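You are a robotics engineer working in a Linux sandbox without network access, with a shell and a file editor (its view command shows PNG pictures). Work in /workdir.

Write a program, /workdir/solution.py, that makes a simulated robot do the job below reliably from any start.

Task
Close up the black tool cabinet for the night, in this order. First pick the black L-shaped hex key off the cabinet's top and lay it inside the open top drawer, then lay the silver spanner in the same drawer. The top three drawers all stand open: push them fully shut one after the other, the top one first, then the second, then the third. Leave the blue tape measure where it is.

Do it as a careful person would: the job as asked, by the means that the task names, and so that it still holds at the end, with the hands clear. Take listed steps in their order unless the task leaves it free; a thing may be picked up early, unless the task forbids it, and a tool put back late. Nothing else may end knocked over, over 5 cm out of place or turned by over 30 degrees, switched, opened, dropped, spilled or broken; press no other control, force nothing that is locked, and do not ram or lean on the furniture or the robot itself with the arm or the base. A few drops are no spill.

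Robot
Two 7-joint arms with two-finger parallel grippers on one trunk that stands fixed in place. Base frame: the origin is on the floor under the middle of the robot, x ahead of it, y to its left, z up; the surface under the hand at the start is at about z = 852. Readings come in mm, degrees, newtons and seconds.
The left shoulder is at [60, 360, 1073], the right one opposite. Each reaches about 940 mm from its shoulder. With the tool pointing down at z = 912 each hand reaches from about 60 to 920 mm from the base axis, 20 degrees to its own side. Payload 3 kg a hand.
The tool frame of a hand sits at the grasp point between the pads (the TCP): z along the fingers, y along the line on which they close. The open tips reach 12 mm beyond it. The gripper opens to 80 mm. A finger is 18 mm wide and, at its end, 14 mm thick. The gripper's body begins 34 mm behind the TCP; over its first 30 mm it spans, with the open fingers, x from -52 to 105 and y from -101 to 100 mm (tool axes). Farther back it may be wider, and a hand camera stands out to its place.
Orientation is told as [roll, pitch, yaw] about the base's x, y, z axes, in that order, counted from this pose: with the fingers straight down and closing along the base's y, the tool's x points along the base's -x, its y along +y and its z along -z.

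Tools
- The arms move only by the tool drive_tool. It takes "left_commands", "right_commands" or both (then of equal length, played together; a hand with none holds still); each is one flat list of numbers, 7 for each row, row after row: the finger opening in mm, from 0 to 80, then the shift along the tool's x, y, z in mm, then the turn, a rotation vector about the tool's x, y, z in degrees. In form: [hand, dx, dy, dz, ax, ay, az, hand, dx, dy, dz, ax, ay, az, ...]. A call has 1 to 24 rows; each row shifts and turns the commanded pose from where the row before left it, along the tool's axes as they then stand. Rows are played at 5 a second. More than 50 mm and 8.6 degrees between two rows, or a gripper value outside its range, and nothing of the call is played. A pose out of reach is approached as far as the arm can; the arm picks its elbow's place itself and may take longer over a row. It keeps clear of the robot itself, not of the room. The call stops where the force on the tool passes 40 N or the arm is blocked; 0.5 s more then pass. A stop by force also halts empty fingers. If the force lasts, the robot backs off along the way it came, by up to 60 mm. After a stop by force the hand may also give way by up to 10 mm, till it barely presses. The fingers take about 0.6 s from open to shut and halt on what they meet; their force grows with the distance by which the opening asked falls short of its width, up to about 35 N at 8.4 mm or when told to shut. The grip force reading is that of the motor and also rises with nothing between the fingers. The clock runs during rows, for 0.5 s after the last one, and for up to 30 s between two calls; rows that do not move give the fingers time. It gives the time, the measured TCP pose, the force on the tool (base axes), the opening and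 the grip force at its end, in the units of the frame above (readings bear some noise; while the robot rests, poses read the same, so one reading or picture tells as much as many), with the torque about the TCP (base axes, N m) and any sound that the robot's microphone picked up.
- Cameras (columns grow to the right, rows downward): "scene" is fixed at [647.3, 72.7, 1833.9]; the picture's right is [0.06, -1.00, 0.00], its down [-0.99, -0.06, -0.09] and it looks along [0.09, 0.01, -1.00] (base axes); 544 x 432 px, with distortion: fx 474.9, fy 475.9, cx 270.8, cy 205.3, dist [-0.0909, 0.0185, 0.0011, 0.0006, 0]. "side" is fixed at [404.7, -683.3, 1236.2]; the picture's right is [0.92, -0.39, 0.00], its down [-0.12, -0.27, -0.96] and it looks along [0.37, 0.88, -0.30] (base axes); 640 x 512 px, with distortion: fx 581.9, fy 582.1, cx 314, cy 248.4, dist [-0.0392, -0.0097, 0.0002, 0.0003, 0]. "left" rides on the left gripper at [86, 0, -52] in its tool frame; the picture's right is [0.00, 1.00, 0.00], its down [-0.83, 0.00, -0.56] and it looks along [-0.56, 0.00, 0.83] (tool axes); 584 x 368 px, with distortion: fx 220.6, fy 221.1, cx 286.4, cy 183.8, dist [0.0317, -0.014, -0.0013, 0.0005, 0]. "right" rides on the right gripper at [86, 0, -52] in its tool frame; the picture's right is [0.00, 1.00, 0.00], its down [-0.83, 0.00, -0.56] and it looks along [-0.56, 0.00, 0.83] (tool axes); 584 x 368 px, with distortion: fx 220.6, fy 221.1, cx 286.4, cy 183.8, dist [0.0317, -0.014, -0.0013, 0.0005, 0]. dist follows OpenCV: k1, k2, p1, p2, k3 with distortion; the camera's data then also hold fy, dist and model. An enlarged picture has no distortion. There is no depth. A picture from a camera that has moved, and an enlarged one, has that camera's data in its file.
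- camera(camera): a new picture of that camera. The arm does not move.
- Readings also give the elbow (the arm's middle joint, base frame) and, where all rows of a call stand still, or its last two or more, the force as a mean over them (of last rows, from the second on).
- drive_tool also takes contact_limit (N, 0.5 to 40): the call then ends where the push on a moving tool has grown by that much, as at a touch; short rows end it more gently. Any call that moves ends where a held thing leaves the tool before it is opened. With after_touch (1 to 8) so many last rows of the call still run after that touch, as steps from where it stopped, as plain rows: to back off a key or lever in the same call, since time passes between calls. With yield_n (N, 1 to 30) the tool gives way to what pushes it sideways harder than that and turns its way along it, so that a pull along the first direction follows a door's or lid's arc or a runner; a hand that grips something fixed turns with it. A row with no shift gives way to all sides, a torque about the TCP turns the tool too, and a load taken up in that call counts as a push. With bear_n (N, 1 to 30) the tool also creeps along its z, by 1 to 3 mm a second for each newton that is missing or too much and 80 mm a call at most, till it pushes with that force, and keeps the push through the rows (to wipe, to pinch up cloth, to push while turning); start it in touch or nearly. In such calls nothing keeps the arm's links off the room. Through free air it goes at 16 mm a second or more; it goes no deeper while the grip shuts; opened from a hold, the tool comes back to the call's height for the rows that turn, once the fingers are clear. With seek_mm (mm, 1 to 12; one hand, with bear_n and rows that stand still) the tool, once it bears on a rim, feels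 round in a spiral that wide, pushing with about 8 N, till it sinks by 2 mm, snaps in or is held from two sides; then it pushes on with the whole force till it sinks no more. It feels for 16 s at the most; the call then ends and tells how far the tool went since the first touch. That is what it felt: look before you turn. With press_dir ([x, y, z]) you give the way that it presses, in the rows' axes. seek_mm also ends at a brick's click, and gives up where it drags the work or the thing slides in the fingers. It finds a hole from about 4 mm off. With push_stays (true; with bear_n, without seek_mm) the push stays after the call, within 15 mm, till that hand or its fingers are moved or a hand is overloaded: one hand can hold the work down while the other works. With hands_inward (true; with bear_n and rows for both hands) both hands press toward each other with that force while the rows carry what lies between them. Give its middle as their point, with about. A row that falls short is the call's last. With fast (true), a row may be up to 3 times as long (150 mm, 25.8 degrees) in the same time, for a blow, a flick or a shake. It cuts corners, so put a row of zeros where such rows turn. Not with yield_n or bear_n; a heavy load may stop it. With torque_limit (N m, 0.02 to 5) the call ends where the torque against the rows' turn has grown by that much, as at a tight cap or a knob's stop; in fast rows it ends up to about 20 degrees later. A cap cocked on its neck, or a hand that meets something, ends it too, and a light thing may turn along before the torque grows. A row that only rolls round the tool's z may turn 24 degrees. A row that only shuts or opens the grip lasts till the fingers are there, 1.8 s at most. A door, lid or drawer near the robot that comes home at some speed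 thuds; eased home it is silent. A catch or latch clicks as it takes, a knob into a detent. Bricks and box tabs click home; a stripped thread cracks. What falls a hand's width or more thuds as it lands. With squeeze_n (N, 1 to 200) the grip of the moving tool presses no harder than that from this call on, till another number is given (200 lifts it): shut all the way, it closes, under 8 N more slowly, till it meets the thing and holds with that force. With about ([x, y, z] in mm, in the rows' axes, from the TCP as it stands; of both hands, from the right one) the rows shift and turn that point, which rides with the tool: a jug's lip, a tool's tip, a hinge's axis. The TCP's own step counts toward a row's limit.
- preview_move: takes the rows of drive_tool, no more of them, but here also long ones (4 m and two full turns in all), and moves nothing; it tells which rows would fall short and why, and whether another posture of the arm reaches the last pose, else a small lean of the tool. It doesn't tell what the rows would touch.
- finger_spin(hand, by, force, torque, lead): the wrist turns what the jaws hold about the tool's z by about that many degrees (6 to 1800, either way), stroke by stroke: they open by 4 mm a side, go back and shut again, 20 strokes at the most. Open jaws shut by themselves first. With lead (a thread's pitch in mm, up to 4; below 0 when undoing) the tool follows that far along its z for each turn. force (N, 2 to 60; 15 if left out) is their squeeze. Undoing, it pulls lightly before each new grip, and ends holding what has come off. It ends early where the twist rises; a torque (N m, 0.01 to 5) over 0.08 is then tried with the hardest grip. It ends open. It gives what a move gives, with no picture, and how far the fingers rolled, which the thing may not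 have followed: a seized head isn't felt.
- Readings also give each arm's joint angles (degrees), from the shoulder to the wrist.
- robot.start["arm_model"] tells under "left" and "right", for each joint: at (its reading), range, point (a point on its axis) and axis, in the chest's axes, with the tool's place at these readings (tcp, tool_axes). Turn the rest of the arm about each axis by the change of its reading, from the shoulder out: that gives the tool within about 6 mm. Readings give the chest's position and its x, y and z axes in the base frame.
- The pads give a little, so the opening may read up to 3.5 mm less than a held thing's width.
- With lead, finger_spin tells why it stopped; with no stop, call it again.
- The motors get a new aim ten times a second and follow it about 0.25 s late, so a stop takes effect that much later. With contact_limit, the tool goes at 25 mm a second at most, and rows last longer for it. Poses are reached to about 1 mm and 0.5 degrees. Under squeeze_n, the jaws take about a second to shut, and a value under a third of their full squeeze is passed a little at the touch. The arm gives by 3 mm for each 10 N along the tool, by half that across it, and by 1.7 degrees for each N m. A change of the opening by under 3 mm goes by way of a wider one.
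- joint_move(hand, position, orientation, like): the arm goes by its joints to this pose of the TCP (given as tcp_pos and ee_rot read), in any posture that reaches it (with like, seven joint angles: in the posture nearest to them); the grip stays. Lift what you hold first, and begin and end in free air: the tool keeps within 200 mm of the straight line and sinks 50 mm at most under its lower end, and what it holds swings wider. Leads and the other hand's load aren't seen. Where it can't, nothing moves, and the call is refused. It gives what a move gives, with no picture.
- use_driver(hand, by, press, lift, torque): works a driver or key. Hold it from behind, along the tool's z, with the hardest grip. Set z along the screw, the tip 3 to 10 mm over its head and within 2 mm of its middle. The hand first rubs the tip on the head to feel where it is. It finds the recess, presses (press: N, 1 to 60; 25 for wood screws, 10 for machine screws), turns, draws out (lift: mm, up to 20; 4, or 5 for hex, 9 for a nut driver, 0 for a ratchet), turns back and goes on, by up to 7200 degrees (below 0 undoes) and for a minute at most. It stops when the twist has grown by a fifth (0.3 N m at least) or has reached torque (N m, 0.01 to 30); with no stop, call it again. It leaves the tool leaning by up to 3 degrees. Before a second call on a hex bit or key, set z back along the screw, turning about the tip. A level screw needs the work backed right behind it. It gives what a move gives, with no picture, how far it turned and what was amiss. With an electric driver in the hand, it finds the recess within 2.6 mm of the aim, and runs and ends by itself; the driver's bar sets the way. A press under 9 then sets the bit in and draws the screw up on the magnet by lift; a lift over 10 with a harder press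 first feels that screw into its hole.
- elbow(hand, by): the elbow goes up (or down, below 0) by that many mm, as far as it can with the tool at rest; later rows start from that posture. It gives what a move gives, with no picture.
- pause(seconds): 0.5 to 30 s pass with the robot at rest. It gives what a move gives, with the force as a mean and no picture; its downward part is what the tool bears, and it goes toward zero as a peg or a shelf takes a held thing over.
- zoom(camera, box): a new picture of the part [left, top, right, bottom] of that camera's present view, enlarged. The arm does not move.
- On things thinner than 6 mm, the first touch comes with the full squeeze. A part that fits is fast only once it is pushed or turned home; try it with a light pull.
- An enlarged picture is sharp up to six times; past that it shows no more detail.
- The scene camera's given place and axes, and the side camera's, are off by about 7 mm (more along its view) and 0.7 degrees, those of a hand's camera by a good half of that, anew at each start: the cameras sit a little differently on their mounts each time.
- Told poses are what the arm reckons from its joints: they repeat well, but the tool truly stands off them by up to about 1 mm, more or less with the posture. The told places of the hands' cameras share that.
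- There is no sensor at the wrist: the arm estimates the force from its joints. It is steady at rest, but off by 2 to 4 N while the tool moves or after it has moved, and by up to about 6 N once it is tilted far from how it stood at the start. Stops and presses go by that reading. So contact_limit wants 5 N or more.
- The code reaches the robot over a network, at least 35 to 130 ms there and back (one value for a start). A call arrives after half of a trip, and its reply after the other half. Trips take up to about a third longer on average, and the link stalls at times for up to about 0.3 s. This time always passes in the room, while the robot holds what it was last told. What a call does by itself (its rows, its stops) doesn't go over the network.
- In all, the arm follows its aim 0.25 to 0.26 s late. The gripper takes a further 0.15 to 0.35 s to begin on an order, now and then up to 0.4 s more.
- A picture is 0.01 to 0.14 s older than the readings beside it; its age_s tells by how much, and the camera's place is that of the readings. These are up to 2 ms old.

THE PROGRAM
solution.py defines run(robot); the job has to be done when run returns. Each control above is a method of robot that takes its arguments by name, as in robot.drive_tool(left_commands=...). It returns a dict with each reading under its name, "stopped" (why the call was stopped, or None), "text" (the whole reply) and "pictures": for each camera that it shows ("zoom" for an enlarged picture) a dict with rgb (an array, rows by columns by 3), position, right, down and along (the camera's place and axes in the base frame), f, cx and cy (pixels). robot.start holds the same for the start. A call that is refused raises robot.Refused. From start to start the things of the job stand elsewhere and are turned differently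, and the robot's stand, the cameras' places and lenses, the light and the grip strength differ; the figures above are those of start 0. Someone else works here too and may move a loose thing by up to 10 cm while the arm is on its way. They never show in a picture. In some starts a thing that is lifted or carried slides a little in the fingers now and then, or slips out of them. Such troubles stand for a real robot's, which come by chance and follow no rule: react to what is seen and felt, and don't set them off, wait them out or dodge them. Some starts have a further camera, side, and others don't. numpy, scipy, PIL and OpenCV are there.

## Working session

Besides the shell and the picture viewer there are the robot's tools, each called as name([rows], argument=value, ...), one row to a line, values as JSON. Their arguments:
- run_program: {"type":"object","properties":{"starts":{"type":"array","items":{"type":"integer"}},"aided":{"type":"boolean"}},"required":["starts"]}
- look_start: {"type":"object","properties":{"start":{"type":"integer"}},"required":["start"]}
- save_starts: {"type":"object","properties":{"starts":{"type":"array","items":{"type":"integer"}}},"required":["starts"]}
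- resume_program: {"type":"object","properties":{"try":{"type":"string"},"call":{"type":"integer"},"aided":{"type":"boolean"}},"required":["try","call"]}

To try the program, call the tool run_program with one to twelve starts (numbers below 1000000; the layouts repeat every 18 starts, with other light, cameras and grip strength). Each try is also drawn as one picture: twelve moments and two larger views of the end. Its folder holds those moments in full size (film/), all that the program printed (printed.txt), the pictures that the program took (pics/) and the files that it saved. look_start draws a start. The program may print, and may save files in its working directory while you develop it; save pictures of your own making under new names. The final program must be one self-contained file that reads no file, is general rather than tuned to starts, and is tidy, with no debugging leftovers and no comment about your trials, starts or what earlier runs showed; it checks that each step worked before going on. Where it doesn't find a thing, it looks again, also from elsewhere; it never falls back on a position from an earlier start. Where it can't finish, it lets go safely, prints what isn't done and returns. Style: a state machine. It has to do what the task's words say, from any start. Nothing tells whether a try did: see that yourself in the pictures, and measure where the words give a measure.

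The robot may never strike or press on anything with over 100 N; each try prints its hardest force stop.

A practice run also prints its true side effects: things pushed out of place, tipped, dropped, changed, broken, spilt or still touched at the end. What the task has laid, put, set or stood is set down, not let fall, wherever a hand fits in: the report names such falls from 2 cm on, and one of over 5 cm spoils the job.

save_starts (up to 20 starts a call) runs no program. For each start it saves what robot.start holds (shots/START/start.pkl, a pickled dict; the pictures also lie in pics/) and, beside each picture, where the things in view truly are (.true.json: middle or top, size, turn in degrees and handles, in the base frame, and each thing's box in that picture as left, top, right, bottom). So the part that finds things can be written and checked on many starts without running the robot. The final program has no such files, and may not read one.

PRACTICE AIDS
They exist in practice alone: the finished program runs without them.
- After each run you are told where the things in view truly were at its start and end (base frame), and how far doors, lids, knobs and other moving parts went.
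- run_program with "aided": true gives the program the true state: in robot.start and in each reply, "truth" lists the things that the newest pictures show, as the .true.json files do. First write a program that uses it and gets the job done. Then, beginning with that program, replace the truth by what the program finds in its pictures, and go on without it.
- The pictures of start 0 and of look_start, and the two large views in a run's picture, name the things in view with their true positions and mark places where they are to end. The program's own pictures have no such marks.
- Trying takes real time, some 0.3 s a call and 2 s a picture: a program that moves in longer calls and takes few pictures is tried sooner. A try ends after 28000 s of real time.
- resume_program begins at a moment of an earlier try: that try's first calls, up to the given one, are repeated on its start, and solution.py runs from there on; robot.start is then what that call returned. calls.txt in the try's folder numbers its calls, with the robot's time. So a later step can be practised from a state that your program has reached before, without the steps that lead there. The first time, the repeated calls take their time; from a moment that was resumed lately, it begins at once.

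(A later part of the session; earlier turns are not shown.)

```bash
cd /workdir/dev; cat src/40_rig.py harness.py mkdev.sh key.sh
```

```text
# ---------------------------------------------------------------- moving

class Rig:
    """The robot's calls, with poses in the cabinet's frame."""

    def __init__(self, robot):
        self.robot = robot
        self.now = dict(robot.start)
        self.opening = {hand: 80.0 for hand in HANDS}
        self.refer_to(Cabinet(np.zeros(2), 0.0))

    def refer_to(self, cabinet):
        self.cabinet = cabinet
        self.arms = {hand: Arm(hand, self.robot.start, cabinet) for hand in HANDS}

    def call(self, name, **arguments):
        reply = getattr(self.robot, name)(**arguments)
        self.now.update(reply)
        return reply

    def rest(self, seconds=0.5):
        self.call("pause", seconds=seconds)

    def frame(self, hand):
        """The measured TCP and tool axes in the base frame."""
        turned = Rotation.from_euler("xyz", self.now[f"{hand}_ee_rot"], degrees=True)
        return np.array(self.now[f"{hand}_tcp_pos"], float), turned.as_matrix() @ TOOL_DOWN

    def pose(self, hand):
        position, axes = self.frame(hand)
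        yaw, pitch = np.degrees([np.arctan2(-axes[0, 1], axes[1, 1]), np.arctan2(axes[2, 0], -axes[2, 2])])
        pose = np.array([*self.cabinet.from_base(position), yaw - self.cabinet.yaw, pitch])
        return self.arms[hand].unwound(pose, self.joints(hand)[6])

    def to_base(self, pose):
        """A pose's TCP and tool axes in the base frame."""
        return self.cabinet.to_base(pose[:3]), turn(tool_axes(pose).T, self.cabinet.yaw).T

    def joints(self, hand):
        return np.array(self.now[f"{hand}_joint angles"], float)

    def gap(self, hand):
        return self.now[f"{hand}_finger_gap"]

    def spheres(self, hand):
        """The whole arm as it stands, in the base frame."""
        gripper = carried(np.r_[BODY, finger_spheres(self.gap(hand))], self.pose(hand))
        spheres = np.r_[self.arms[hand].links(self.joints(hand)), gripper]
        return np.c_[self.cabinet.to_base(spheres[:, :3]), spheres[:, 3]]

    def rows(self, hand, poses):
        position, axes = self.frame(hand)
        rows = []
        for pose in poses:
            to_position, to_axes = self.to_base(pose)
            rows.append([self.opening[hand], *((to_position - position) @ axes),
                         *Rotation.from_matrix(axes.T @ to_axes).as_rotvec(degrees=True)])
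            position, axes = to_position, to_axes
        return np.array(rows)

    def reaches(self, hand, waypoints):
        """Whether the robot itself expects to get along this way."""
        for step in (120.0, 250.0, 2000.0):
            rows = self.rows(hand, between([self.pose(hand), *waypoints], step, step / 4))
            if len(rows) <= 24:
                break
        try:
            reply = self.robot.preview_move(**{f"{hand}_commands": rows.ravel().tolist()})
        except self.robot.Refused:
            return True
        return "fall short" not in reply["text"]

    def follow(self, hand, poses, **options):
        """Drive through the poses, one a row; tells why it stopped early, else None."""
        rows = self.rows(hand, poses)
        for part in np.array_split(rows, -(-len(rows) // 24)):
            stopped = self.call("drive_tool", **{f"{hand}_commands": part.ravel().tolist()}, **options)["stopped"]
            if stopped:
                return stopped
        return None

    def move(self, hand, waypoints, step=35.0, turn_step=7.0, **options):
        return self.follow(hand, between([self.pose(hand), *waypoints], step, turn_step), **options)

    def swing(self, hand, pose, swivel):
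        """Go to a nearby pose by the joints, which settles where the elbow is."""
        joints = self.arms[hand].posture(pose, swivel)
        if joints is not None:
            position, axes = self.to_base(pose)
            angles = Rotation.from_matrix(axes @ TOOL_DOWN).as_euler("xyz", degrees=True)
            try:
                return self.call("joint_move", hand=hand, position=position.tolist(), orientation=angles.tolist(),
                                 like=joints.tolist())["stopped"]
            except self.robot.Refused:
                pass
        return self.move(hand, [pose])

    def miss(self, hand, pose):
        """How far the hand is from a pose, a degree counted as 2 mm."""
        error = self.pose(hand) - pose
        return float(np.linalg.norm([*error[:3], 2.0 * wrap(error[3]), 2.0 * error[4]]))

    def trim(self, hand, pose, within=1.8):
        """Let the arm come to rest and take out what it lacks of a pose; False if it is far off."""
        for _ in range(2):
            self.rest()
            if not within < self.miss(hand, pose) < 25.0:
                break
            self.move(hand, [pose], step=4.0, turn_step=2.0)
        return self.miss(hand, pose) < 4.0

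    def grip(self, hand, opening):
        if opening != self.opening[hand]:
            self.opening[hand] = float(opening)
            self.call("drive_tool", **{f"{hand}_commands": [self.opening[hand], 0, 0, 0, 0, 0, 0] * 3})

    def touch_down(self, hand, pose):
        """Lower the hand gently till it touches something; gives its height over the pose then."""
        if not self.move(hand, [shifted(pose, z=4.0)], step=5.0, contact_limit=8.0):
            self.move(hand, [shifted(pose, z=-PROBE)], step=0.7, contact_limit=5.0)
        self.rest()
        return self.pose(hand)[2] - pose[2]




# ======== development harness
import pickle, time, traceback, builtins
_LOG=[]
def print(*a):
    t=' '.join(map(str,a)); _LOG.append(t)
    if not t.startswith(('  ','==')): builtins.print(t)
def _truth_world(T):
    t=T['top tool cabinet drawer']; yaw=T['top tool cabinet drawer inside']['yaw']+90; a=turn((1.,0),yaw)
    o=(np.array(t['handles'][0][:2])+a*t['now']+np.array(t['centre'][:2])+a*(t['now']-163)+np.array(T['top tool cabinet drawer inside']['top'][:2])+a*(t['now']-253))/3
    return Cabinet(o+31*a,yaw,[220.,100.,100.])
_NAMES={KEY:('large hex key',(50,18)),SPANNER:('spanner',(0,0)),TAPE:('tape measure',(0,0))}
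def _force(rig,h): return turn(rig.now[h+"_wrist_force"],-rig.cabinet.yaw)
def _f(v,n=1): return '['+' '.join(f'{x:.{n}f}' for x in v)+']'
class _Log:
    def __init__(s,robot):
        s.r=robot; s.start=robot.start; s.Refused=robot.Refused; s.T={}; s.pics=[]; s.tag=''; s.now=dict(robot.start); s.up(robot.start); s.n=0; s.job=None
        s.cab=_truth_world(s.T) if s.T else None
    def up(s,r):
        for t in r.get('truth',[]): s.T[t['name']]=t
    def __getattr__(s,name):
        def f(**k):
            s.n+=1
            try: r=getattr(s.r,name)(**k)
            except s.Refused as e: print(f'  #{s.n} REFUSED {name} {e}'); raise
            s.up(r); s.now.update({a:b for a,b in r.items() if a not in('pictures','truth')})
            for c,p in r.get('pictures',{}).items():
                j=s.job
                s.pics.append(dict(tag=s.tag,cam=k.get('camera'),pic=p,now={a:b for a,b in s.now.items() if a not in('pictures','truth','arm_model')},T=dict(s.T),seen=[t['name'] for t in r.get('truth',[])],
                    state=j.eyes.survey.state.copy(),out=list(j.rig.cabinet.out),things={t.shape.name:(t.at,t.yaw,t.z,t.mirror) for t in j.eyes.things.values()}))
                tr=[f"{t['name'][-3:]}{_f(j.rig.cabinet.from_base(t['centre']),0)}y{wrap(t['yaw']-j.rig.cabinet.yaw):.0f}" for t in r.get('truth',[]) if t['name'] in('large hex key','spanner')]
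                print(f'  #{s.n} pic{len(s.pics)-1} {name} {k.get("camera")}',*tr)
            if name in('drive_tool','joint_move'):
                h=k.get('hand') or ('left' if 'left_commands' in k else 'right'); j=s.job; j.rig.now.update(r)
                extra=[l for l in r['text'].split('\n') if not l.startswith(('left','right','t:','chest','stop'))]
                print(f"  #{s.n} t{r['t']:.0f} {h[0]} {'J' if name=='joint_move' else len(k[h+'_commands'])//7} p{_f(j.rig.pose(h))} F{_f(_force(j.rig,h),0)} g{r[h+'_finger_gap']} q{_f(r[h+'_joint angles'],0)}",
                      ('dq'+_f(np.array(r[h+'_joint angles'])-k['like'],0)) if 'like' in k else '',(r['stopped'] or '').split(';')[0].replace('the force on the tool changed by as much as was asked','CONTACT').replace('(the readings are from after the stop)',''),extra or '')
            if name=='preview_move' and 'every row' not in r['text']: print('  preview',r['text'])
            return r
        return f
def _terr(L,job,t):
    if t is None: return 'None'
    s=f'{t.shape.name} s{t.score:.1f} {_f(t.at,0)} {t.yaw:.0f} z{t.z:.0f}'
    n,off=_NAMES[t.shape]
    if n in L.T:
        r=L.T[n]; c=job.rig.cabinet; y=r['yaw']-c.yaw; r=Thing(t.shape,c.from_base(r['centre'])[:2]-turn(off,y),y)
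        s+=f' err{_f(turn(t.middle-r.middle,-r.yaw))} {wrap(t.yaw-r.yaw):.1f}'
    return s
def run(robot):
    if 'resume' in _INJECT:
        builtins.print(list(robot.start),list(robot.start.get('pictures',{})))
        import json
        p=json.load(open(_BEFORE+'.json')); p['rgb']=cv2.imread(_BEFORE+'.png')[:,:,::-1]
        st=dict(pickle.load(open('/workdir/shots/0/start.pkl','rb'))); st.pop('truth',None); st.update(robot.start); st.update(robot.pause(seconds=0.5))
        r=robot.camera(camera='scene'); st['pictures']=r['pictures']; st['truth']=r.get('truth',[])
        class R:
            start=st; Refused=robot.Refused
            def __getattr__(s,n,r=robot): return getattr(r,n)
        robot=R()
    L=_Log(robot); job=L.job=Job(L)
    if 'resume' in _INJECT:
        sv=job.survey
        def survey():
            r=sv()
            if r is State.SEEK:
                job.eyes.scene=View('scene',p,job.eyes.survey.mount('scene')); job.visits[State.CARRY]=1
                if 'spanner' in _INJECT: job.to_lay.pop(0)
            return r
        job.survey=survey
    for st in State:
        if st is State.END: continue
        def wrapped(m=getattr(job,st.name.lower()),st=st):
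            L.tag=st.name; print(f'== {st.name} t{L.now["t"]:.0f} call{L.n}'); return m()
        setattr(job,st.name.lower(),wrapped)
    m=job.eyes.measure
    def measure(*a,**k):
        m(*a,**k); c=job.rig.cabinet; S=job.eyes.survey
        print('  CAB',_f([*L.cab.from_base([*c.at,0])[:2],c.yaw-L.cab.yaw,c.out[0]-220]) if L.cab else _f([*c.at,c.yaw,c.out[0]]),'doubt',_f(S.doubt[:4]),[len(x[1]) for x in S.marks[-2:]],_f(S.mount(a[0].camera)))
    job.eyes.measure=measure
    sc=search_cabinet
    def _sc(v): r=sc(v); print(f'  SEARCH {r[0]:.1f}'); return r
    globals().update(search_cabinet=_sc)
    for stc in STENCILS.values():
        def find(*a,f=stc.find): r=f(*a); print('  FIND',_terr(L,job,r)); return r
        def has_left(*a,f=stc.has_left): r=f(*a); print('  HAS_LEFT',r,_terr(L,job,a[2])); return r
        def find_new(*a,f=stc.find_new,stc=stc):
            cd=stc.candidates; got=[]
            stc.candidates=lambda *b: got.append(cd(*b)) or got[-1]
            r=f(*a); del stc.candidates; print('  NEW',bool(r),f'{got[0][0].score/stc.least:.2f}',_terr(L,job,got[0][0])); return r
        stc.find=find; stc.has_left=has_left; stc.find_new=find_new
    ft,mo=find_tape,measure_opening
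    def _ft(*a): r=ft(*a); print('  FIND',_terr(L,job,r)); return r
    def _mo(*a): r=mo(*a); print('  OPENING',a[2],r); return r
    globals().update(find_tape=_ft,measure_opening=_mo)
    ch=job.choose
    def choose(like=None):
        t0=time.time(); g=ch(like)
        print('  PLAN',g and f"{'pick' if g.width else 'SLIDE'} {g.hand} {_f(g.pose,0)} sw{g.swivel} open{g.opening} cost{g.cost:.0f} -> {_f(g.way[-1],0)} n{len(g.way)} {time.time()-t0:.1f}s"); return g
    job.choose=choose
    pp=Planner.pushes
    def pushes(*a):
        r=pp(*a); print('  PUSH',r and f'{r[0].hand} {r[0].pitches} cost{r[0].cost:.0f} sw{r[0].swivel}',r and _f(r[0].pose(0.))); return r
    Planner.pushes=pushes
    td=job.rig.touch_down
    def touch_down(h,p): r=td(h,p); print(f'  TOUCH {r:.1f} F{_f(_force(job.rig,h))}'); return r
    job.rig.touch_down=touch_down
    rng=np.random.default_rng(int(sum(robot.start['left_tcp_pos'])*10)+_SEED); done=set()
    if 'rim' in _INJECT:
        gl=job.glide
        def glide(hand,way,swivel):
            if L.tag=='CARRY' and job.touch.thing.shape not in done and job.touch.thing.z==TOP_Z:
                t=job.touch; done.add(t.thing.shape); a=rng.uniform(*_RANGE)
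                for p in between([job.rig.pose(hand),*way],3.,3.):
                    th=t.thing.moved(t.pose[:2],p[:2]-t.pose[:2],p[3]-t.pose[3])
                    if th.middle[0]<a: break
                gl(hand,[p],swivel); job.rig.rest(); print(f'  DROP at {_f(th.middle)} yaw {wrap(th.yaw):.0f}'); job.rig.grip(hand,t.width+14); job.rig.rest(); job.rig.grip(hand,0.); job.rig.rest(); return 'slipped'
            return gl(hand,way,swivel)
        job.glide=glide
    if 'rain' in _INJECT:
        gl3=job.glide; count=Counter(); L.pending=None
        def glide3(hand,way,swivel):
            t=job.touch
            if L.tag=='CARRY' and count[t.thing.shape]<_RANGE[2]:
                P=job.planner(without=t.thing.shape); cur=job.rig.pose(hand); z=TOP_Z+tip_drop(cur[4])+LIFT
                up=shifted(cur,z=max(0.,z-cur[2])); over=shifted(t.way[-1],z=z-t.way[-1][2])
                for k in range(40):
                    v=over+np.array([0,rng.uniform(-70,70),0,rng.uniform(-50,50),0]); v[0]=rng.uniform(60,150)
                    if P.passable(hand,[up,v,over],t.width,t.load): break
                else: return gl3(hand,way,swivel)
                count[t.thing.shape]+=1
                job.rig.move(hand,[up],step=20.); gl3(hand,[v],swivel)
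                if not job.holding(): return 'slipped'
                step=rng.uniform(12,35); ps=between([job.rig.pose(hand),over],step,7.); rows=job.rig.rows(hand,ps)
                a=rng.uniform(*_RANGE[:2]); k=next((i for i,p in enumerate(ps) if t.taken_to(p).middle[0]<a),len(ps))
                rows[max(0,k-1):,0]=t.width+14; rows=np.r_[rows,[[t.width+14,0,0,0,0,0,0]]*2][:24]
                job.rig.call('drive_tool',**{hand+'_commands':rows.ravel().tolist()}); job.rig.opening[hand]=t.width+14; job.rig.rest(); job.rig.grip(hand,0.); job.rig.rest()
                print(f'  DROP at a{a:.0f} step{step:.0f}'); job.visits=Counter({State.CARRY:1}); job.failed=[]; job.misses=0
                return 'slipped'
            return gl3(hand,way,swivel)
        job.glide=glide3
    if 'blind' in _INJECT:
        scn=job.eyes.scan
        def scan(view,wanted,*a):
            old=job.eyes.things.get(wanted); r=scn(view,wanted,*a)
            if job.visits[State.CARRY] and not job.visits[State.SLIDE] and L.tag!='CONFIRM':
                job.eyes.things.pop(wanted,None)
                if old: job.eyes.things[wanted]=old
                return False
            return r
        job.eyes.scan=scan
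    if 'locate' in _INJECT:
        def _sc2(v):
            r=_sc(v)
            return (0.,r[1]) if v.camera=='scene' or (v.camera=='left' and skip) else r
        skip=rng.random()<.4; globals().update(search_cabinet=_sc2)
    if 'far' in _INJECT:
        slid=set(); sl=job.slide; ch2=job.choose
        def slide(): slid.add(job.to_lay[0]); return sl()
        def choose2(like=None):
            if job.to_lay[0] in slid: return ch2(like)
            th=job.eyes.things[job.to_lay[0]]; P=job.planner(without=th.shape); fb=P.fit_body
            P.fit_body=lambda t: (t.width or (t.pose[4]==48 and np.linalg.norm(t.pose[:2]-th.middle)>(55 if th.shape is SPANNER else 28))) and fb(t)
            hv=P.havens; P.havens=lambda t: [h for h in hv(t.moved(t.middle,np.array([-40.,0]),0.)) if np.linalg.norm(h[1].middle-t.middle)>30]
            g=(like and P.slides(th,like)) or P.slides(th)
            if not g: slid.add(job.to_lay[0]); return ch2(like)
            g=g[0]; print('  PLAN forced',g.hand,_f(g.pose,0),'->',_f(g.way[0],0),_f(th.middle,0),f'{th.yaw:.0f}'); return g
        job.slide=slide; job.choose=choose2
    if 'putback' in _INJECT:
        gl2=job.glide
        def glide2(hand,way,swivel):
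            if L.tag=='CARRY' and job.touch.thing.shape not in done:
                done.add(job.touch.thing.shape); ps=between([job.rig.pose(hand),*way],10.,5.); gl2(hand,[ps[int(rng.uniform(.1,.99)*len(ps))]],swivel)
                if job.touch.thing.shape is SPANNER: raise ValueError('injected')
                return 'blocked'
            return gl2(hand,way,swivel)
        job.glide=glide2
    if 'noshut' in _INJECT:
        def shut(): print('== STOP'); job.park(HANDS); job.eyes.close_up(-220.,DEPTH,TOP_Z); return State.END
        job.shut=shut
    try: job.run()
    except Exception: print(traceback.format_exc())
    finally:
        open('log.txt','w').write('\n'.join(_LOG)); builtins.print(' '.join(l.split()[1][:4] for l in _LOG if l.startswith('==')))
        pickle.dump(dict(start={a:b for a,b in robot.start.items() if a!='pictures'},pics=L.pics),open('pics.pkl','wb'))
#!/bin/bash
# mkdev.sh [inject words] [seed] [range] [before picture]
cd /workdir/dev; ./build.sh; (cat sol.py; echo; echo "_INJECT='$1'; _SEED=${2:-0}; _RANGE=(${3:-5,50}); _BEFORE='/workdir/runs/$4'"; cat harness.py) > ../solution.py; python3 -c "import ast;ast.parse(open('/workdir/solution.py').read())"
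#!/bin/bash
# key.sh RUN from to : the gist of a log
sed -n "${2:-1},${3:-9999}p" ../runs/$1/log.txt | grep -E '^==|PLAN|TOUCH|NEW|DROP|HAS_LEFT|pic[0-9]+ camera (left|right)|force|REFUSED|preview|broke' | sed -E 's/ call[0-9]+//; s/#[0-9]+ pic[0-9]+ camera //; s/ sw[-0-9.]+//; s/ F\[[^]]*\]//; s/ q\[[^]]*\]//' | awk '/^==/{printf "\n%s",$2; next}{$1=$1; printf " | %s",$0}' | cut -c1-${4:-230}; echo
```

```bash
cd /workdir/dev; ./mkdev.sh ""; sed -n 1,215p src/20_plan.py | head -150
```

```text
# ---------------------------------------------------------------- planning

BODY_ROOM, FINGER_ROOM, LOAD_ROOM, ARM_ROOM = 5.0, 2.0, 6.0, 20.0
HOVER_UP, HOVER_BACK = 24.0, 75.0
LIFT, RELEASE, PUSH_RUN_UP = 32.0, 22.0, 30.0
PROBE = 6.0                               # how far below a planned pose the hand feels for a touch
ALONG_HANDLE = np.arange(-200.0, 201.0, 50.0)
PINCH_PITCHES = (-20.0, -10.0, -5.0, 0.0, 5.0, 10.0, 20.0, 25.0, 30.0)
PRESSES = ((0.0, -6.0), (0.0, 0.0), (0.0, 6.0), (-20.0, 9.0),    # a pitch, and the tool's x where the tips touch
           (20.0, -9.0), (30.0, -9.0), (40.0, -9.0), (48.0, -9.0))


def cheapest(entries):
    """Entries that begin with their cost, in the order of it."""
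    return sorted(entries, key=lambda entry: entry[0])


@dataclass
class Touch:
    """How a hand takes hold of a thing, and its way on from there."""
    hand: str
    pose: np.ndarray
    thing: Thing
    cost: float
    width: float = 0.0                    # of the bar between the fingers; 0 for a press from above
    opening: float = 0.0
    swivel: float = 0.0
    way: list = None

    @property
    def above(self):
        return shifted(self.pose, z=HOVER_UP)

    @property
    def hover(self):
        return backed(self.above, HOVER_BACK)

    @property
    def approach(self):
        return [self.hover, backed(self.above, HOVER_BACK / 2), self.above, self.pose]

    @property
    def stations(self):
        return [self.hover, self.pose, self.way[-1]]

    @property
    def load(self):
        return in_hand(self.thing.spheres(), self.pose)

    def taken_to(self, pose):
        """The thing, once it has gone along with the hand to a pose on the same level."""
        return self.thing.moved(self.pose[:2], pose[:2] - self.pose[:2], pose[3] - self.pose[3])

    def resembles(self, other):
        change = np.abs(self.pose - other.pose)
        return self.hand == other.hand and np.linalg.norm(change[:3]) < 25.0 and change[3:].max() < 13.0

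    def repeats(self, other):
        return self.resembles(other) and self.width == other.width and self.thing.apart(other.thing) < 10.0


@dataclass
class Push:
    """A straight push on a drawer's handle, while the hand may lean further over."""
    hand: str
    drawer: int
    b: float
    yaw: float
    pitches: tuple                        # at the start and at the end
    length: float
    cost: float = 0.0
    swivel: float = 0.0

    def pose(self, out):
        """The pose with the fingertips on the handle's lip when the drawer is out so far."""
        pitch = np.interp(out, (15.0, self.length), self.pitches[::-1])
        pose = np.array([-HANDLE - out, self.b, HANDLE_Z - LIP / 2 - self.drawer * DRAWER_STEP, self.yaw, pitch])
        tips = np.array([(-9.0, y, 12.0) for y in (-14.0, 14.0)]) @ tool_axes(pose).T
        return shifted(pose, -tips[:, 0].max(), 0.0, -tips[0, 2])

    @property
    def stations(self):
        return [self.pose(share * self.length) for share in (1.0, 0.5, 0.0)]

    def repeats(self, other):
        return self.hand == other.hand and abs(self.b - other.b) < 75.0


class Planner:
    """Finds poses and ways that the arms reach and that keep clear of the cabinet and the things."""

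    def __init__(self, cabinet, arms, others, failed=()):
        self.cabinet, self.arms, self.failed = cabinet, arms, failed
        self.loose = [solid for thing in others for solid in thing.solids()]
        self.solids = np.array(cabinet.solids() + self.loose)

    def standing_on(self, z):
        """The solids that rise above a surface."""
        return self.solids[self.solids[:, 2] + self.solids[:, 5] > z + 1.0]

    def room(self, hand, pose, opening, load=None):
        """The clearance of a hand in free air, with what it holds."""
        spheres = [self.arms[hand].spheres(pose), carried(finger_spheres(opening), pose)]
        if load is not None:
            spheres.append(carried(load, pose))
        return clearance(np.vstack(spheres), self.solids)

    def passable(self, hand, poses, opening, load=None, room=LOAD_ROOM):
        way = between(poses, 20.0, 8.0)
        return (all(self.arms[hand].allows(pose) for pose in way)
                and all(self.room(hand, pose, opening, load) >= room for pose in way))

    def elbow(self, hand, poses):
        """The swivel that takes the arm best through the poses, and its cost; None if none does."""
        arm, best = self.arms[hand], None
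        for swivel in (0.0, -15.0, 15.0, -30.0, 30.0):
            joints, cost = None, 0.0
            for pose in poses:
                joints = arm.posture(pose, swivel, joints)
                room = -np.inf if joints is None else clearance(arm.links(joints), self.solids)
                if room < ARM_ROOM:
                    break
                slack = np.abs(arm.limits - joints[:, None]).min()
                cost = max(cost, 0.1 * abs(swivel) + 0.25 * max(0.0, 80.0 - room) + 0.5 * max(0.0, 20.0 - slack)
                           + 0.1 * max(0.0, abs(joints[4]) - 50.0))
            else:
                if best is None or cost < best[1]:
                    best = swivel, cost
            if best and best[1] <= 0.1 * (abs(swivel) + 15.0):
                break
        return best

    def route(self, hand, start, end, opening):
        """Waypoints for an empty hand: straight if that is clear, else upright over everything."""
        arm = self.arms[hand]

        def raised(pose):
            return shifted(pose, z=max(0.0, TRAVEL_Z - pose[2]))

        def overhead(pose):
            high = raised(pose) * (1.0, 1.0, 1.0, 1.0, 0.0)
            while arm.stretch(high) > STRETCH[1] - 40.0:
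                high = shifted(high, *(10.0 * unit(arm.shoulder[:2] - high[:2])))
            return high

        room = min(30.0, self.room(hand, start, opening) - 1.0, self.room(hand, end, opening) - 1.0)
        for middle in ([], [np.array([*end[:2], *start[2:]])], [np.array([*start[:2], *end[2:]])],
                       [overhead(start)], [overhead(end)], [raised(start)], [raised(end)],
                       [overhead(start), overhead(end)], [overhead(start), raised(end)], [raised(start), overhead(end)],
                       [raised(start), raised(end)]):
```

run_program(starts=[78,76,77,72], aided=true)

```text
start 78: the program ran to its end; ended at 217 s after 139 calls; force stops 0; side effects: none; picture: runs/036_start78/film.png
truly, at the start (base frame, mm): large hex key middle [628.0, 460.0, 965.0], turned -156.0 degrees; top tool cabinet drawer inside top [623.0, 340.0, 852.0], turned -45.0 degrees; spanner middle [801.0, 405.0, 964.0], turned 12.0 degrees; top tool cabinet drawer middle [559.0, 277.0, 872.0], slid to 220.0 (shut 0.0, open 375.0); second tool cabinet drawer middle [644.0, 362.0, 779.0], slid to 100.0 (shut 0.0, open 375.0); tape measure middle [807.0, 596.0, 993.0], turned -135.0 degrees
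truly, at the end (base frame, mm): large hex key middle [756.0, 397.0, 857.0], turned -147.0 degrees; spanner middle [827.0, 320.0, 856.0], turned 10.0 degrees; top tool cabinet drawer middle [715.0, 432.0, 872.0], slid to -0.0 (shut 0.0, open 375.0); second tool cabinet drawer middle [715.0, 432.0, 779.0], slid to -0.0 (shut 0.0, open 375.0); third tool cabinet drawer middle [715.0, 432.0, 685.0], slid to -0.0 (shut 0.0, open 375.0); tool clamp switch middle [407.0, -888.0, 1093.0], turned to 0.0 degrees (shut 0.0, open 100.0); press main switch middle [407.0, -888.0, 975.0], turned to 90.0 degrees (shut 0.0, open 90.0); back gauge switch middle [331.0, -963.0, 1093.0], turned to 0.0 degrees (shut 0.0, open 90.0)
truly, parts that move: top tool cabinet drawer slides from 0 (shut) to 375 (open) mm: 220 at the start, -0 to 220 on the way, -0 at the end; second tool cabinet drawer slides from 0 (shut) to 375 (open) mm: 100 at the start, -0 to 100 on the way, -0 at the end; third tool cabinet drawer slides from 0 (shut) to 375 (open) mm: 100 at the start, -0 to 100 on the way, -0 at the end; tool clamp switch turns from 0 (shut) to 100 (open) degrees: 0 at the start, 0 to 0 on the way, 0 at the end; press main switch turns from 0 (shut) to 90 (open) degrees: 90 at the start, 90 to 90 on the way, 90 at the end; back gauge switch turns from 0 (shut) to 90 (open) degrees: 0 at the start, 0 to 0 on the way, 0 at the end
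The hex key and the spanner are laid in the top drawer, and the three drawers are shut.
LOCA SURV SURV SEEK APPR AIM PINC CARR LAY CONF APPR AIM PINC CARR LAY CONF SHUT SHUT SHUT INSP

start 76: the program ran to its end; ended at 275 s after 164 calls; force stops 0; side effects: none; picture: runs/036_start76/film.png
truly, at the start (base frame, mm): large hex key middle [770.0, 107.0, 965.0], turned 108.0 degrees; top tool cabinet drawer inside top [681.0, 0.0, 852.0], turned -90.0 degrees; spanner middle [876.0, -46.0, 964.0], turned -33.0 degrees; top tool cabinet drawer middle [591.0, 0.0, 872.0], slid to 220.0 (shut 0.0, open 375.0); second tool cabinet drawer middle [711.0, 0.0, 779.0], slid to 100.0 (shut 0.0, open 375.0); third tool cabinet drawer middle [711.0, 0.0, 685.0], slid to 100.0 (shut 0.0, open 375.0); tape measure middle [901.0, 50.0, 993.0], turned 180.0 degrees
truly, at the end (base frame, mm): large hex key middle [818.0, 70.0, 857.0], turned 162.0 degrees; spanner middle [806.0, -78.0, 856.0], turned -41.0 degrees; top tool cabinet drawer middle [811.0, 0.0, 872.0], slid to -0.0 (shut 0.0, open 375.0); second tool cabinet drawer middle [811.0, 0.0, 779.0], slid to -0.0 (shut 0.0, open 375.0); third tool cabinet drawer middle [811.0, 0.0, 685.0], slid to -0.0 (shut 0.0, open 375.0)
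truly, parts that move: top tool cabinet drawer slides from 0 (shut) to 375 (open) mm: 220 at the start, -0 to 220 on the way, -0 at the end; second tool cabinet drawer slides from 0 (shut) to 375 (open) mm: 100 at the start, -0 to 100 on the way, -0 at the end; third tool cabinet drawer slides from 0 (shut) to 375 (open) mm: 100 at the start, -0 to 100 on the way, -0 at the end; fourth tool cabinet drawer slides from 0 (shut) to 375 (open) mm: 0 at the start, 0 to 0 on the way, 0 at the end; fifth tool cabinet drawer slides from 0 (shut) to 375 (open) mm: 0 at the start, 0 to 0 on the way, 0 at the end
The hex key and the spanner are laid in the top drawer, and the three drawers are shut.
LOCA SURV SEEK APPR AIM PINC CARR LAY CONF APPR AIM SLID AIM APPR AIM PINC CARR LAY CONF SHUT SHUT SHUT INSP

start 77: the program ran to its end; ended at 221 s after 141 calls; force stops 1, the hardest at 40 N; side effects: none; picture: runs/036_start77/film.png
truly, at the start (base frame, mm): large hex key middle [687.0, -612.0, 965.0], turned 178.0 degrees; top tool cabinet drawer inside top [482.0, -482.0, 852.0], turned -135.0 degrees; spanner middle [400.0, -608.0, 964.0], turned -129.0 degrees; top tool cabinet drawer middle [418.0, -418.0, 872.0], slid to 220.0 (shut 0.0, open 375.0); second tool cabinet drawer middle [503.0, -503.0, 779.0], slid to 100.0 (shut 0.0, open 375.0)
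truly, at the end (base frame, mm): large hex key middle [677.0, -479.0, 857.0], turned 147.0 degrees; spanner middle [579.0, -552.0, 856.0], turned 166.0 degrees; top tool cabinet drawer middle [574.0, -574.0, 872.0], slid to -0.0 (shut 0.0, open 375.0); second tool cabinet drawer middle [574.0, -574.0, 779.0], slid to -0.0 (shut 0.0, open 375.0); third tool cabinet drawer middle [574.0, -574.0, 685.0], slid to -0.0 (shut 0.0, open 375.0); tape measure middle [596.0, -720.0, 993.0], turned 135.0 degrees
truly, parts that move: top tool cabinet drawer slides from 0 (shut) to 375 (open) mm: 220 at the start, -0 to 220 on the way, -0 at the end; second tool cabinet drawer slides from 0 (shut) to 375 (open) mm: 100 at the start, -0 to 100 on the way, -0 at the end; third tool cabinet drawer slides from 0 (shut) to 375 (open) mm: 100 at the start, -0 to 100 on the way, -0 at the end
The hex key and the spanner are laid in the top drawer, and the three drawers are shut.
LOCA SURV SURV SEEK APPR AIM PINC CARR LAY CONF APPR AIM PINC CARR LAY CONF SHUT SHUT SHUT INSP

start 72: the program ran to its end; ended at 239 s after 145 calls; force stops 0; side effects: none; picture: runs/036_start72/film.png
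truly, at the start (base frame, mm): large hex key middle [691.0, 276.0, 965.0], turned -129.0 degrees; top tool cabinet drawer inside top [764.0, 57.0, 852.0], turned -45.0 degrees; spanner middle [897.0, 154.0, 964.0], turned 87.0 degrees; top tool cabinet drawer middle [701.0, -6.0, 872.0], slid to 220.0 (shut 0.0, open 375.0); second tool cabinet drawer middle [786.0, 79.0, 779.0], slid to 100.0 (shut 0.0, open 375.0); third tool cabinet drawer middle [786.0, 79.0, 685.0], slid to 100.0 (shut 0.0, open 375.0); tape measure middle [803.0, 371.0, 993.0], turned -135.0 degrees
truly, at the end (base frame, mm): large hex key middle [763.0, 254.0, 857.0], turned -123.0 degrees; spanner middle [846.0, 143.0, 856.0], turned 88.0 degrees; top tool cabinet drawer middle [856.0, 150.0, 872.0], slid to -0.0 (shut 0.0, open 375.0); second tool cabinet drawer middle [856.0, 150.0, 779.0], slid to -0.0 (shut 0.0, open 375.0); third tool cabinet drawer middle [856.0, 150.0, 685.0], slid to -0.0 (shut 0.0, open 375.0); hand cleaner tub middle [286.0, 753.0, 1142.0], turned -45.0 degrees
truly, parts that move: top tool cabinet drawer slides from 0 (shut) to 375 (open) mm: 220 at the start, -0 to 220 on the way, -0 at the end; second tool cabinet drawer slides from 0 (shut) to 375 (open) mm: 100 at the start, -0 to 100 on the way, -0 at the end; third tool cabinet drawer slides from 0 (shut) to 375 (open) mm: 100 at the start, -0 to 100 on the way, -0 at the end; fourth tool cabinet drawer slides from 0 (shut) to 375 (open) mm: 0 at the start, 0 to 0 on the way, 0 at the end; fifth tool cabinet drawer slides from 0 (shut) to 375 (open) mm: 0 at the start, 0 to 0 on the way, 0 at the end
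The hex key and the spanner are laid in the top drawer, and the three drawers are shut.
LOCA SURV SEEK APPR AIM PINC CARR LAY CONF APPR AIM SLID AIM APPR AIM PINC CARR LAY CONF SHUT SHUT SHUT INSP
```

```bash
cd /workdir/runs; grep -E "CAB|SEARCH|^==|OPENING|PUSH" 036_start78/log.txt; echo; sed -n '/== SHUT/,$p' 036_start78/log.txt | cut -c1-200; echo; grep -B4 -A3 "passed\|40 N\|force on the tool" 036_start77/log.txt | cut -c1-260
```

```text
== LOCATE t0 call0
  SEARCH 4.9
  SEARCH 5.2
  OPENING 0 208.0
  CAB [-8.4 -10.8 0.7 -2.1] doubt [8.8 8.2 0.6 3.5] [58] [-0.0 -0.2 -4.0 0.2 0.0 -0.0]
== SURVEY t12 call9
  CAB [-2.3 -9.3 0.1 1.5] doubt [2.5 2.8 0.4 2.3] [5, 20] [1.1 6.5 -6.8 -0.0 0.1 0.0]
== SURVEY t22 call15
  CAB [-0.5 -1.7 0.0 -1.1] doubt [1.2 1.4 0.2 1.1] [17, 22] [1.5 3.7 -2.1 0.1 -0.0 -0.3]
== SEEK t25 call18
== APPROACH t32 call24
== AIM t40 call28
  CAB [0.5 -0.0 -0.0 -2.1] doubt [0.6 0.8 0.2 0.9] [26, 12] [1.7 3.3 -2.1 0.2 -0.0 -0.2]
== PINCH t47 call34
== CARRY t55 call39
== LAY t60 call43
== CONFIRM t80 call52
== APPROACH t80 call53
== AIM t87 call58
  CAB [0.3 -0.0 0.1 -1.9] doubt [0.6 0.8 0.2 0.9] [24, 9] [1.3 3.3 -2.3 0.2 0.0 -0.3]
== PINCH t93 call64
== CARRY t101 call69
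== LAY t107 call74
== CONFIRM t126 call83
== SHUT t126 call84
  PUSH right (-25.0, -35.0) cost16 sw0.0 [-46.8 0.0 916.7 0.0 -35.0]
== SHUT t167 call106
  OPENING 1 97.9250519725943
  PUSH right (-35.0, -45.0) cost12 sw0.0 [-47.3 0.0 820.6 0.0 -45.0]
== SHUT t184 call116
  OPENING 2 96.94765786830473
  PUSH right (-25.0, -45.0) cost16 sw0.0 [-47.3 0.0 727.1 0.0 -45.0]
== INSPECT t201 call126
  OPENING 0 0.0
  OPENING 1 0.0
  OPENING 2 0.0

== SHUT t126 call84
  PUSH right (-25.0, -35.0) cost16 sw0.0 [-46.8 0.0 916.7 0.0 -35.0]
  #85 t129 l J p[-82.3 -62.2 1037.4 -31.7 -0.1] F[-0 -1 1] g79.9 q[13 4 -0 118 0 57 26] dq[0 -0 -0 0 -0 -0 0]  
  #86 t130 l J p[-75.6 34.4 1078.9 -27.8 -0.3] F[-0 -1 1] g79.9 q[10 -11 -4 130 -1 61 24] dq[4 -0 -4 0 -1 -0 1]  
  #87 t132 l J p[-67.8 129.8 1120.6 -23.4 0.1] F[-1 -1 1] g79.9 q[-3 -24 -0 136 -0 68 19] dq[0 0 -0 -0 -0 0 0]  
  #88 t133 l J p[-61.0 226.8 1161.0 -19.1 0.1] F[-0 0 2] g79.9 q[-15 -34 -0 138 0 76 11] dq[0 0 -0 0 -0 -0 0]  
  #89 t134 l J p[-53.6 323.1 1202.6 -15.2 -0.1] F[-1 -1 1] g79.9 q[-29 -40 -1 136 -0 84 0] dq[1 -0 -1 0 -0 -0 0]  
  #91 t138 r 3 p[-804.2 -424.1 1202.6 -74.9 -0.1] F[0 0 2] g0.0 q[-29 -40 -1 136 -0 84 0]   
  #92 t139 r J p[-719.0 -352.9 1187.2 -62.5 0.0] F[2 -1 -0] g0.0 q[-11 -46 0 142 -0 84 7] dq[0 -0 -0 0 -0 0 0]  
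  #93 t140 r J p[-633.9 -282.9 1171.7 -49.8 0.2] F[0 -1 -0] g0.0 q[9 -44 0 143 0 81 14] dq[-0 0 0 -0 0 0 -0]  
  #94 t142 r J p[-548.6 -211.9 1155.9 -37.4 0.2] F[0 -1 1] g0.0 q[26 -36 0 140 -0 76 19] dq[0 0 -0 -0 -0 0 0]  
  #95 t143 r J p[-464.1 -141.2 1140.6 -25.0 0.3] F[-0 -0 1] g0.0 q[38 -23 1 132 0 71 18] dq[-2 0 1 -0 0 0 -0]  
  #96 t144 r J p[-378.8 -70.1 1125.5 -12.5 0.0] F[-1 -2 1] g0.0 q[42 -8 6 120 1 68 15] dq[-6 -0 6 0 1 0 -1]  
  #97 t145 r J p[-293.8 0.4 1109.5 0.1 0.1] F[1 -2 3] g0.0 q[52 9 2 102 -0 70 9] dq[-2 0 2 0 -0 0 0]  
  #98 t147 r J p[-293.3 -0.1 1014.7 0.1 -12.4] F[1 -1 0] g0.0 q[52 8 2 121 -4 39 12] dq[-3 0 3 -0 -1 0 0]  
  #99 t148 r J p[-294.4 0.7 918.6 0.0 -25.0] F[2 1 2] g0.0 q[65 16 -11 132 -8 7 18] dq[1 0 -1 0 1 -0 -0]  
  #102 t159 r 17 p[-66.9 -0.5 917.4 -0.1 -34.8] F[-1 -1 1] g0.0 q[55 49 -4 81 -4 16 12]   
  #103 t164 r 24 p[-47.7 0.4 917.2 -0.1 -35.0] F[1 1 4] g0.0 q[55 53 -5 74 -4 19 12]  stopped in row 19 (right hand): CONTACT ['heard: click']
  #105 t166 r 6 p[-117.4 0.2 916.7 -0.1 -35.1] F[2 -1 0] g0.0 q[58 40 -6 97 -5 8 14]   
== SHUT t167 call106
  #107 pic10 camera scene key[136 -54 857]y168 ner[132 -159 856]y-35
  OPENING 1 97.9250519725943
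  PUSH right (-35.0, -45.0) cost12 sw0.0 [-47.3 0.0 820.6 0.0 -45.0]
  #108 t169 r J p[-174.7 -0.4 916.3 -0.2 -35.0] F[-1 1 -1] g0.0 q[62 33 -10 111 -7 2 16] dq[-0 -0 0 0 -1 -0 1]  
  #109 t170 r J p[-174.5 -0.3 823.0 -0.1 -34.9] F[1 -1 2] g0.0 q[62 45 -10 108 1 -6 11] dq[0 0 -0 0 -1 0 1]  
  #112 t176 r 9 p[-69.0 -0.4 819.7 0.2 -44.5] F[-6 -0 0] g0.0 q[60 62 -10 80 1 -5 12]   
  #113 t180 r 24 p[-48.5 0.6 822.1 0.0 -45.0] F[-1 1 2] g0.0 q[59 65 -10 73 1 -2 12]  stopped in row 18 (right hand): CONTACT ['heard: click']
  #115 t183 r 6 p[-118.1 0.2 822.1 0.0 -45.0] F[1 -0 1] g0.0 q[63 54 -12 96 2 -13 12]   
== SHUT t184 call116
  #117 pic11 camera scene key[136 -54 857]y168 ner[132 -159 856]y-35
  OPENING 2 96.94765786830473
  PUSH right (-25.0, -45.0) cost16 sw0.0 [-47.3 0.0 727.1 0.0 -45.0]
  #118 t186 r J p[-173.0 0.1 822.9 0.3 -45.3] F[1 0 0] g0.0 q[62 48 -7 109 13 -21 -0] dq[0 0 -1 0 -2 -0 2]  
  #119 t187 r J p[-172.3 -1.0 732.1 -0.3 -25.2] F[1 1 3] g0.0 q[57 56 -5 97 -5 3 15] dq[0 -0 -0 0 -2 -0 2]  
  #122 t193 r 9 p[-67.9 0.5 726.7 0.3 -43.6] F[-4 -0 0] g0.0 q[58 76 -10 68 -3 -6 17]   
  #123 t197 r 24 p[-48.5 -0.2 727.4 -0.2 -45.1] F[0 -0 3] g0.0 q[58 80 -11 59 -2 -3 18]  stopped in row 19 (right hand): CONTACT ['heard: click']
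  #125 t200 r 6 p[-118.2 0.4 727.6 -0.2 -45.3] F[2 0 2] g0.0 q[63 69 -14 86 -1 -18 19]   
== INSPECT t201 call126
  #127 t203 r J p[-135.4 -1.5 824.0 -0.1 -34.1] F[2 -0 1] g0.0 q[58 49 -8 98 -5 0 15] dq[-0 -0 0 0 -1 -0 1]  
  #128 t204 r J p[-153.0 -3.7 918.7 -0.1 -22.7] F[2 -0 1] g0.0 q[54 35 -2 99 -4 24 11] dq[0 -0 -0 0 0 -0 -0]  
  #129 t206 r J p[-170.4 -5.6 1014.0 -0.2 -11.5] F[0 -1 3] g0.0 q[53 28 -0 90 -2 50 8] dq[-0 -0 0 0 -0 -1 0]  
  #130 t207 r J p[-187.6 -7.9 1109.9 -0.3 0.1] F[2 -0 2] g0.0 q[52 30 1 71 -0 80 8] dq[-1 -0 1 0 -0 -0 0]  
  #131 t208 r J p[-275.7 -67.3 1123.5 -10.6 -0.1] F[2 1 1] g0.0 q[49 10 -1 98 0 72 13] dq[1 -0 -1 0 0 -0 -0]  
  #132 t210 r J p[-363.8 -127.5 1136.0 -21.7 0.1] F[2 -0 1] g0.0 q[45 -6 -4 115 -0 70 18] dq[3 -0 -3 0 -0 -0 0]  
  #133 t211 r J p[-452.1 -186.4 1149.5 -32.5 -0.1] F[3 2 0] g0.0 q[32 -20 1 128 0 72 20] dq[-1 -0 1 0 0 -0 -0]  
  #134 t212 r J p[-540.2 -246.5 1162.5 -43.1 0.1] F[-1 -0 2] g0.0 q[22 -32 0 136 0 76 20] dq[-0 0 0 -0 0 0 -0]  
  #135 t214 r J p[-628.4 -305.3 1176.4 -53.7 -0.1] F[2 1 3] g0.0 q[6 -41 0 140 0 80 15] dq[-0 -0 0 0 0 -0 -0]  
  #136 t215 r J p[-716.2 -365.1 1189.8 -64.5 0.2] F[1 2 4] g0.0 q[-12 -43 -0 140 -0 84 8] dq[0 0 -0 -0 -0 0 0]  
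  #137 t216 r J p[-804.5 -424.8 1202.6 -75.1 0.1] F[2 -1 1] g0.0 q[-29 -40 -1 136 -0 84 0] dq[1 0 -1 -0 -0 -0 0]  
  #139 pic12 camera scene key[136 -54 857]y168 ner[132 -159 856]y-35
  OPENING 0 0.0
  OPENING 1 0.0
  OPENING 2 0.0
The hex key and the spanner are laid in the top drawer, and the three drawers are shut.

  PUSH left (-25.0, -45.0) cost22 sw0.0 [-47.3 100.0 727.1 0.0 -45.0]
  #120 t189 l J p[-177.9 100.1 821.0 -0.2 -45.3] F[-0 -1 0] g0.0 q[83 52 -21 104 18 -16 12] dq[2 0 -4 1 -12 0 13]  
  #121 t191 l J p[-178.2 100.1 732.4 0.2 -25.2] F[-3 -2 -3] g0.0 q[67 58 -8 92 -12 7 30] dq[0 0 -0 -0 -1 -0 1]  
  #124 t197 l 9 p[-67.9 100.1 726.7 -0.2 -43.9] F[-3 -1 -2] g0.0 q[68 80 -18 59 -9 0 35]   
  #125 t201 l 24 p[-49.0 100.2 728.4 -0.1 -45.0] F[-2 -1 0] g0.1 q[66 86 -18 48 -8 5 34]  stopped in row 16 (left hand): the force on the tool passed its limit at 40 N  ['heard: click']
  #127 t203 l 6 p[-117.8 100.0 728.3 -0.2 -45.1] F[1 -1 -3] g0.0 q[77 73 -25 80 -7 -11 40]   
== INSPECT t204 call128
  #129 t206 l J p[-139.1 106.1 823.3 -0.1 -33.7] F[0 -1 -0] g0.0 q[68 51 -12 93 -12 5 31] dq[0 0 -0 -0 1 0 -0]  
```

```bash
cd /workdir/dev; cat rp.py; ls ../runs/035_start78/pics; head -70 ../runs/035_start78/calls.txt | tr '\n' ';'
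```

```text
import json,glob,numpy as np,cv2
from sol import *
def load(d,n,mount=None):
    f=glob.glob(f'/workdir/runs/{d}/pics/{n:03d}_*.png'); f=[x for x in f if n or 'scene' in x][0]
    p=json.load(open(f[:-4]+'.json')); p['rgb']=cv2.imread(f)[:,:,::-1]; cam=f.split('_')[-1][:-4]
    return View('scene' if cam=='zoom' else cam,p,np.zeros(6) if mount is None else mount)
def setup(d,n):
    S=Survey(); v=load(d,n,S.mount('scene')); sc,c=search_cabinet(v); c.out[0]=measure_opening(v,c,0); S.begin(c); S.add(v,20.,True); return S,S.cabinet(),v
000_left.json
000_left.png
000_right.json
000_right.png
000_scene.json
000_scene.png
000_side.json
000_side.png
011_scene.json
011_scene.png
018_left.json
018_left.png
025_zoom.json
025_zoom.png
031_left.json
031_left.png
038_left.json
038_left.png
062_left.json
062_left.png
070_left.json
070_left.png
076_left.json
076_left.png
101_left.json
101_left.png
116_scene.json
116_scene.png
142_scene.json
142_scene.png
152_scene.json
152_scene.png
1 2.4 s joint_move;2 3.5 s pause;3 5.1 s joint_move;4 6.3 s joint_move;5 7.6 s joint_move;6 9.0 s joint_move;7 10.3 s joint_move;8 11.4 s pause;9 11.4 s camera;10 14.7 s joint_move;11 16.0 s joint_move;12 18.0 s joint_move;13 19.3 s joint_move;14 20.4 s pause;15 20.4 s camera;16 22.6 s joint_move;17 23.8 s joint_move;18 25.8 s joint_move;19 26.9 s joint_move;20 27.9 s pause;21 28.0 s zoom;22 34.3 s joint_move;23 35.6 s joint_move;24 37.7 s joint_move;25 38.8 s pause;26 38.8 s camera;27 41.2 s preview_move;28 43.9 s drive_tool;29 46.5 s drive_tool;30 47.5 s pause;31 47.6 s camera;32 49.0 s drive_tool;33 51.7 s drive_tool;34 52.8 s pause;35 54.6 s drive_tool;36 55.6 s pause;37 57.2 s drive_tool;38 58.4 s joint_move;39 59.7 s joint_move;40 60.7 s pause;41 64.1 s drive_tool;42 67.5 s drive_tool;43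 69.7 s drive_tool;44 70.7 s pause;45 71.5 s drive_tool;46 73.1 s drive_tool;47 75.8 s drive_tool;48 77.8 s drive_tool;49 78.8 s pause;50 78.9 s camera;51 82.7 s joint_move;52 83.8 s joint_move;53 85.2 s joint_move;54 86.7 s joint_move;55 87.8 s pause;56 87.8 s camera;57 89.2 s preview_move;58 90.8 s drive_tool;59 93.1 s drive_tool;60 94.2 s pause;61 94.2 s camera;62 95.8 s drive_tool;63 98.7 s drive_tool;64 99.7 s pause;65 101.5 s drive_tool;66 102.5 s pause;67 104.1 s drive_tool;68 105.5 s joint_move;69 106.7 s joint_move;70 107.7 s joint_move;
```

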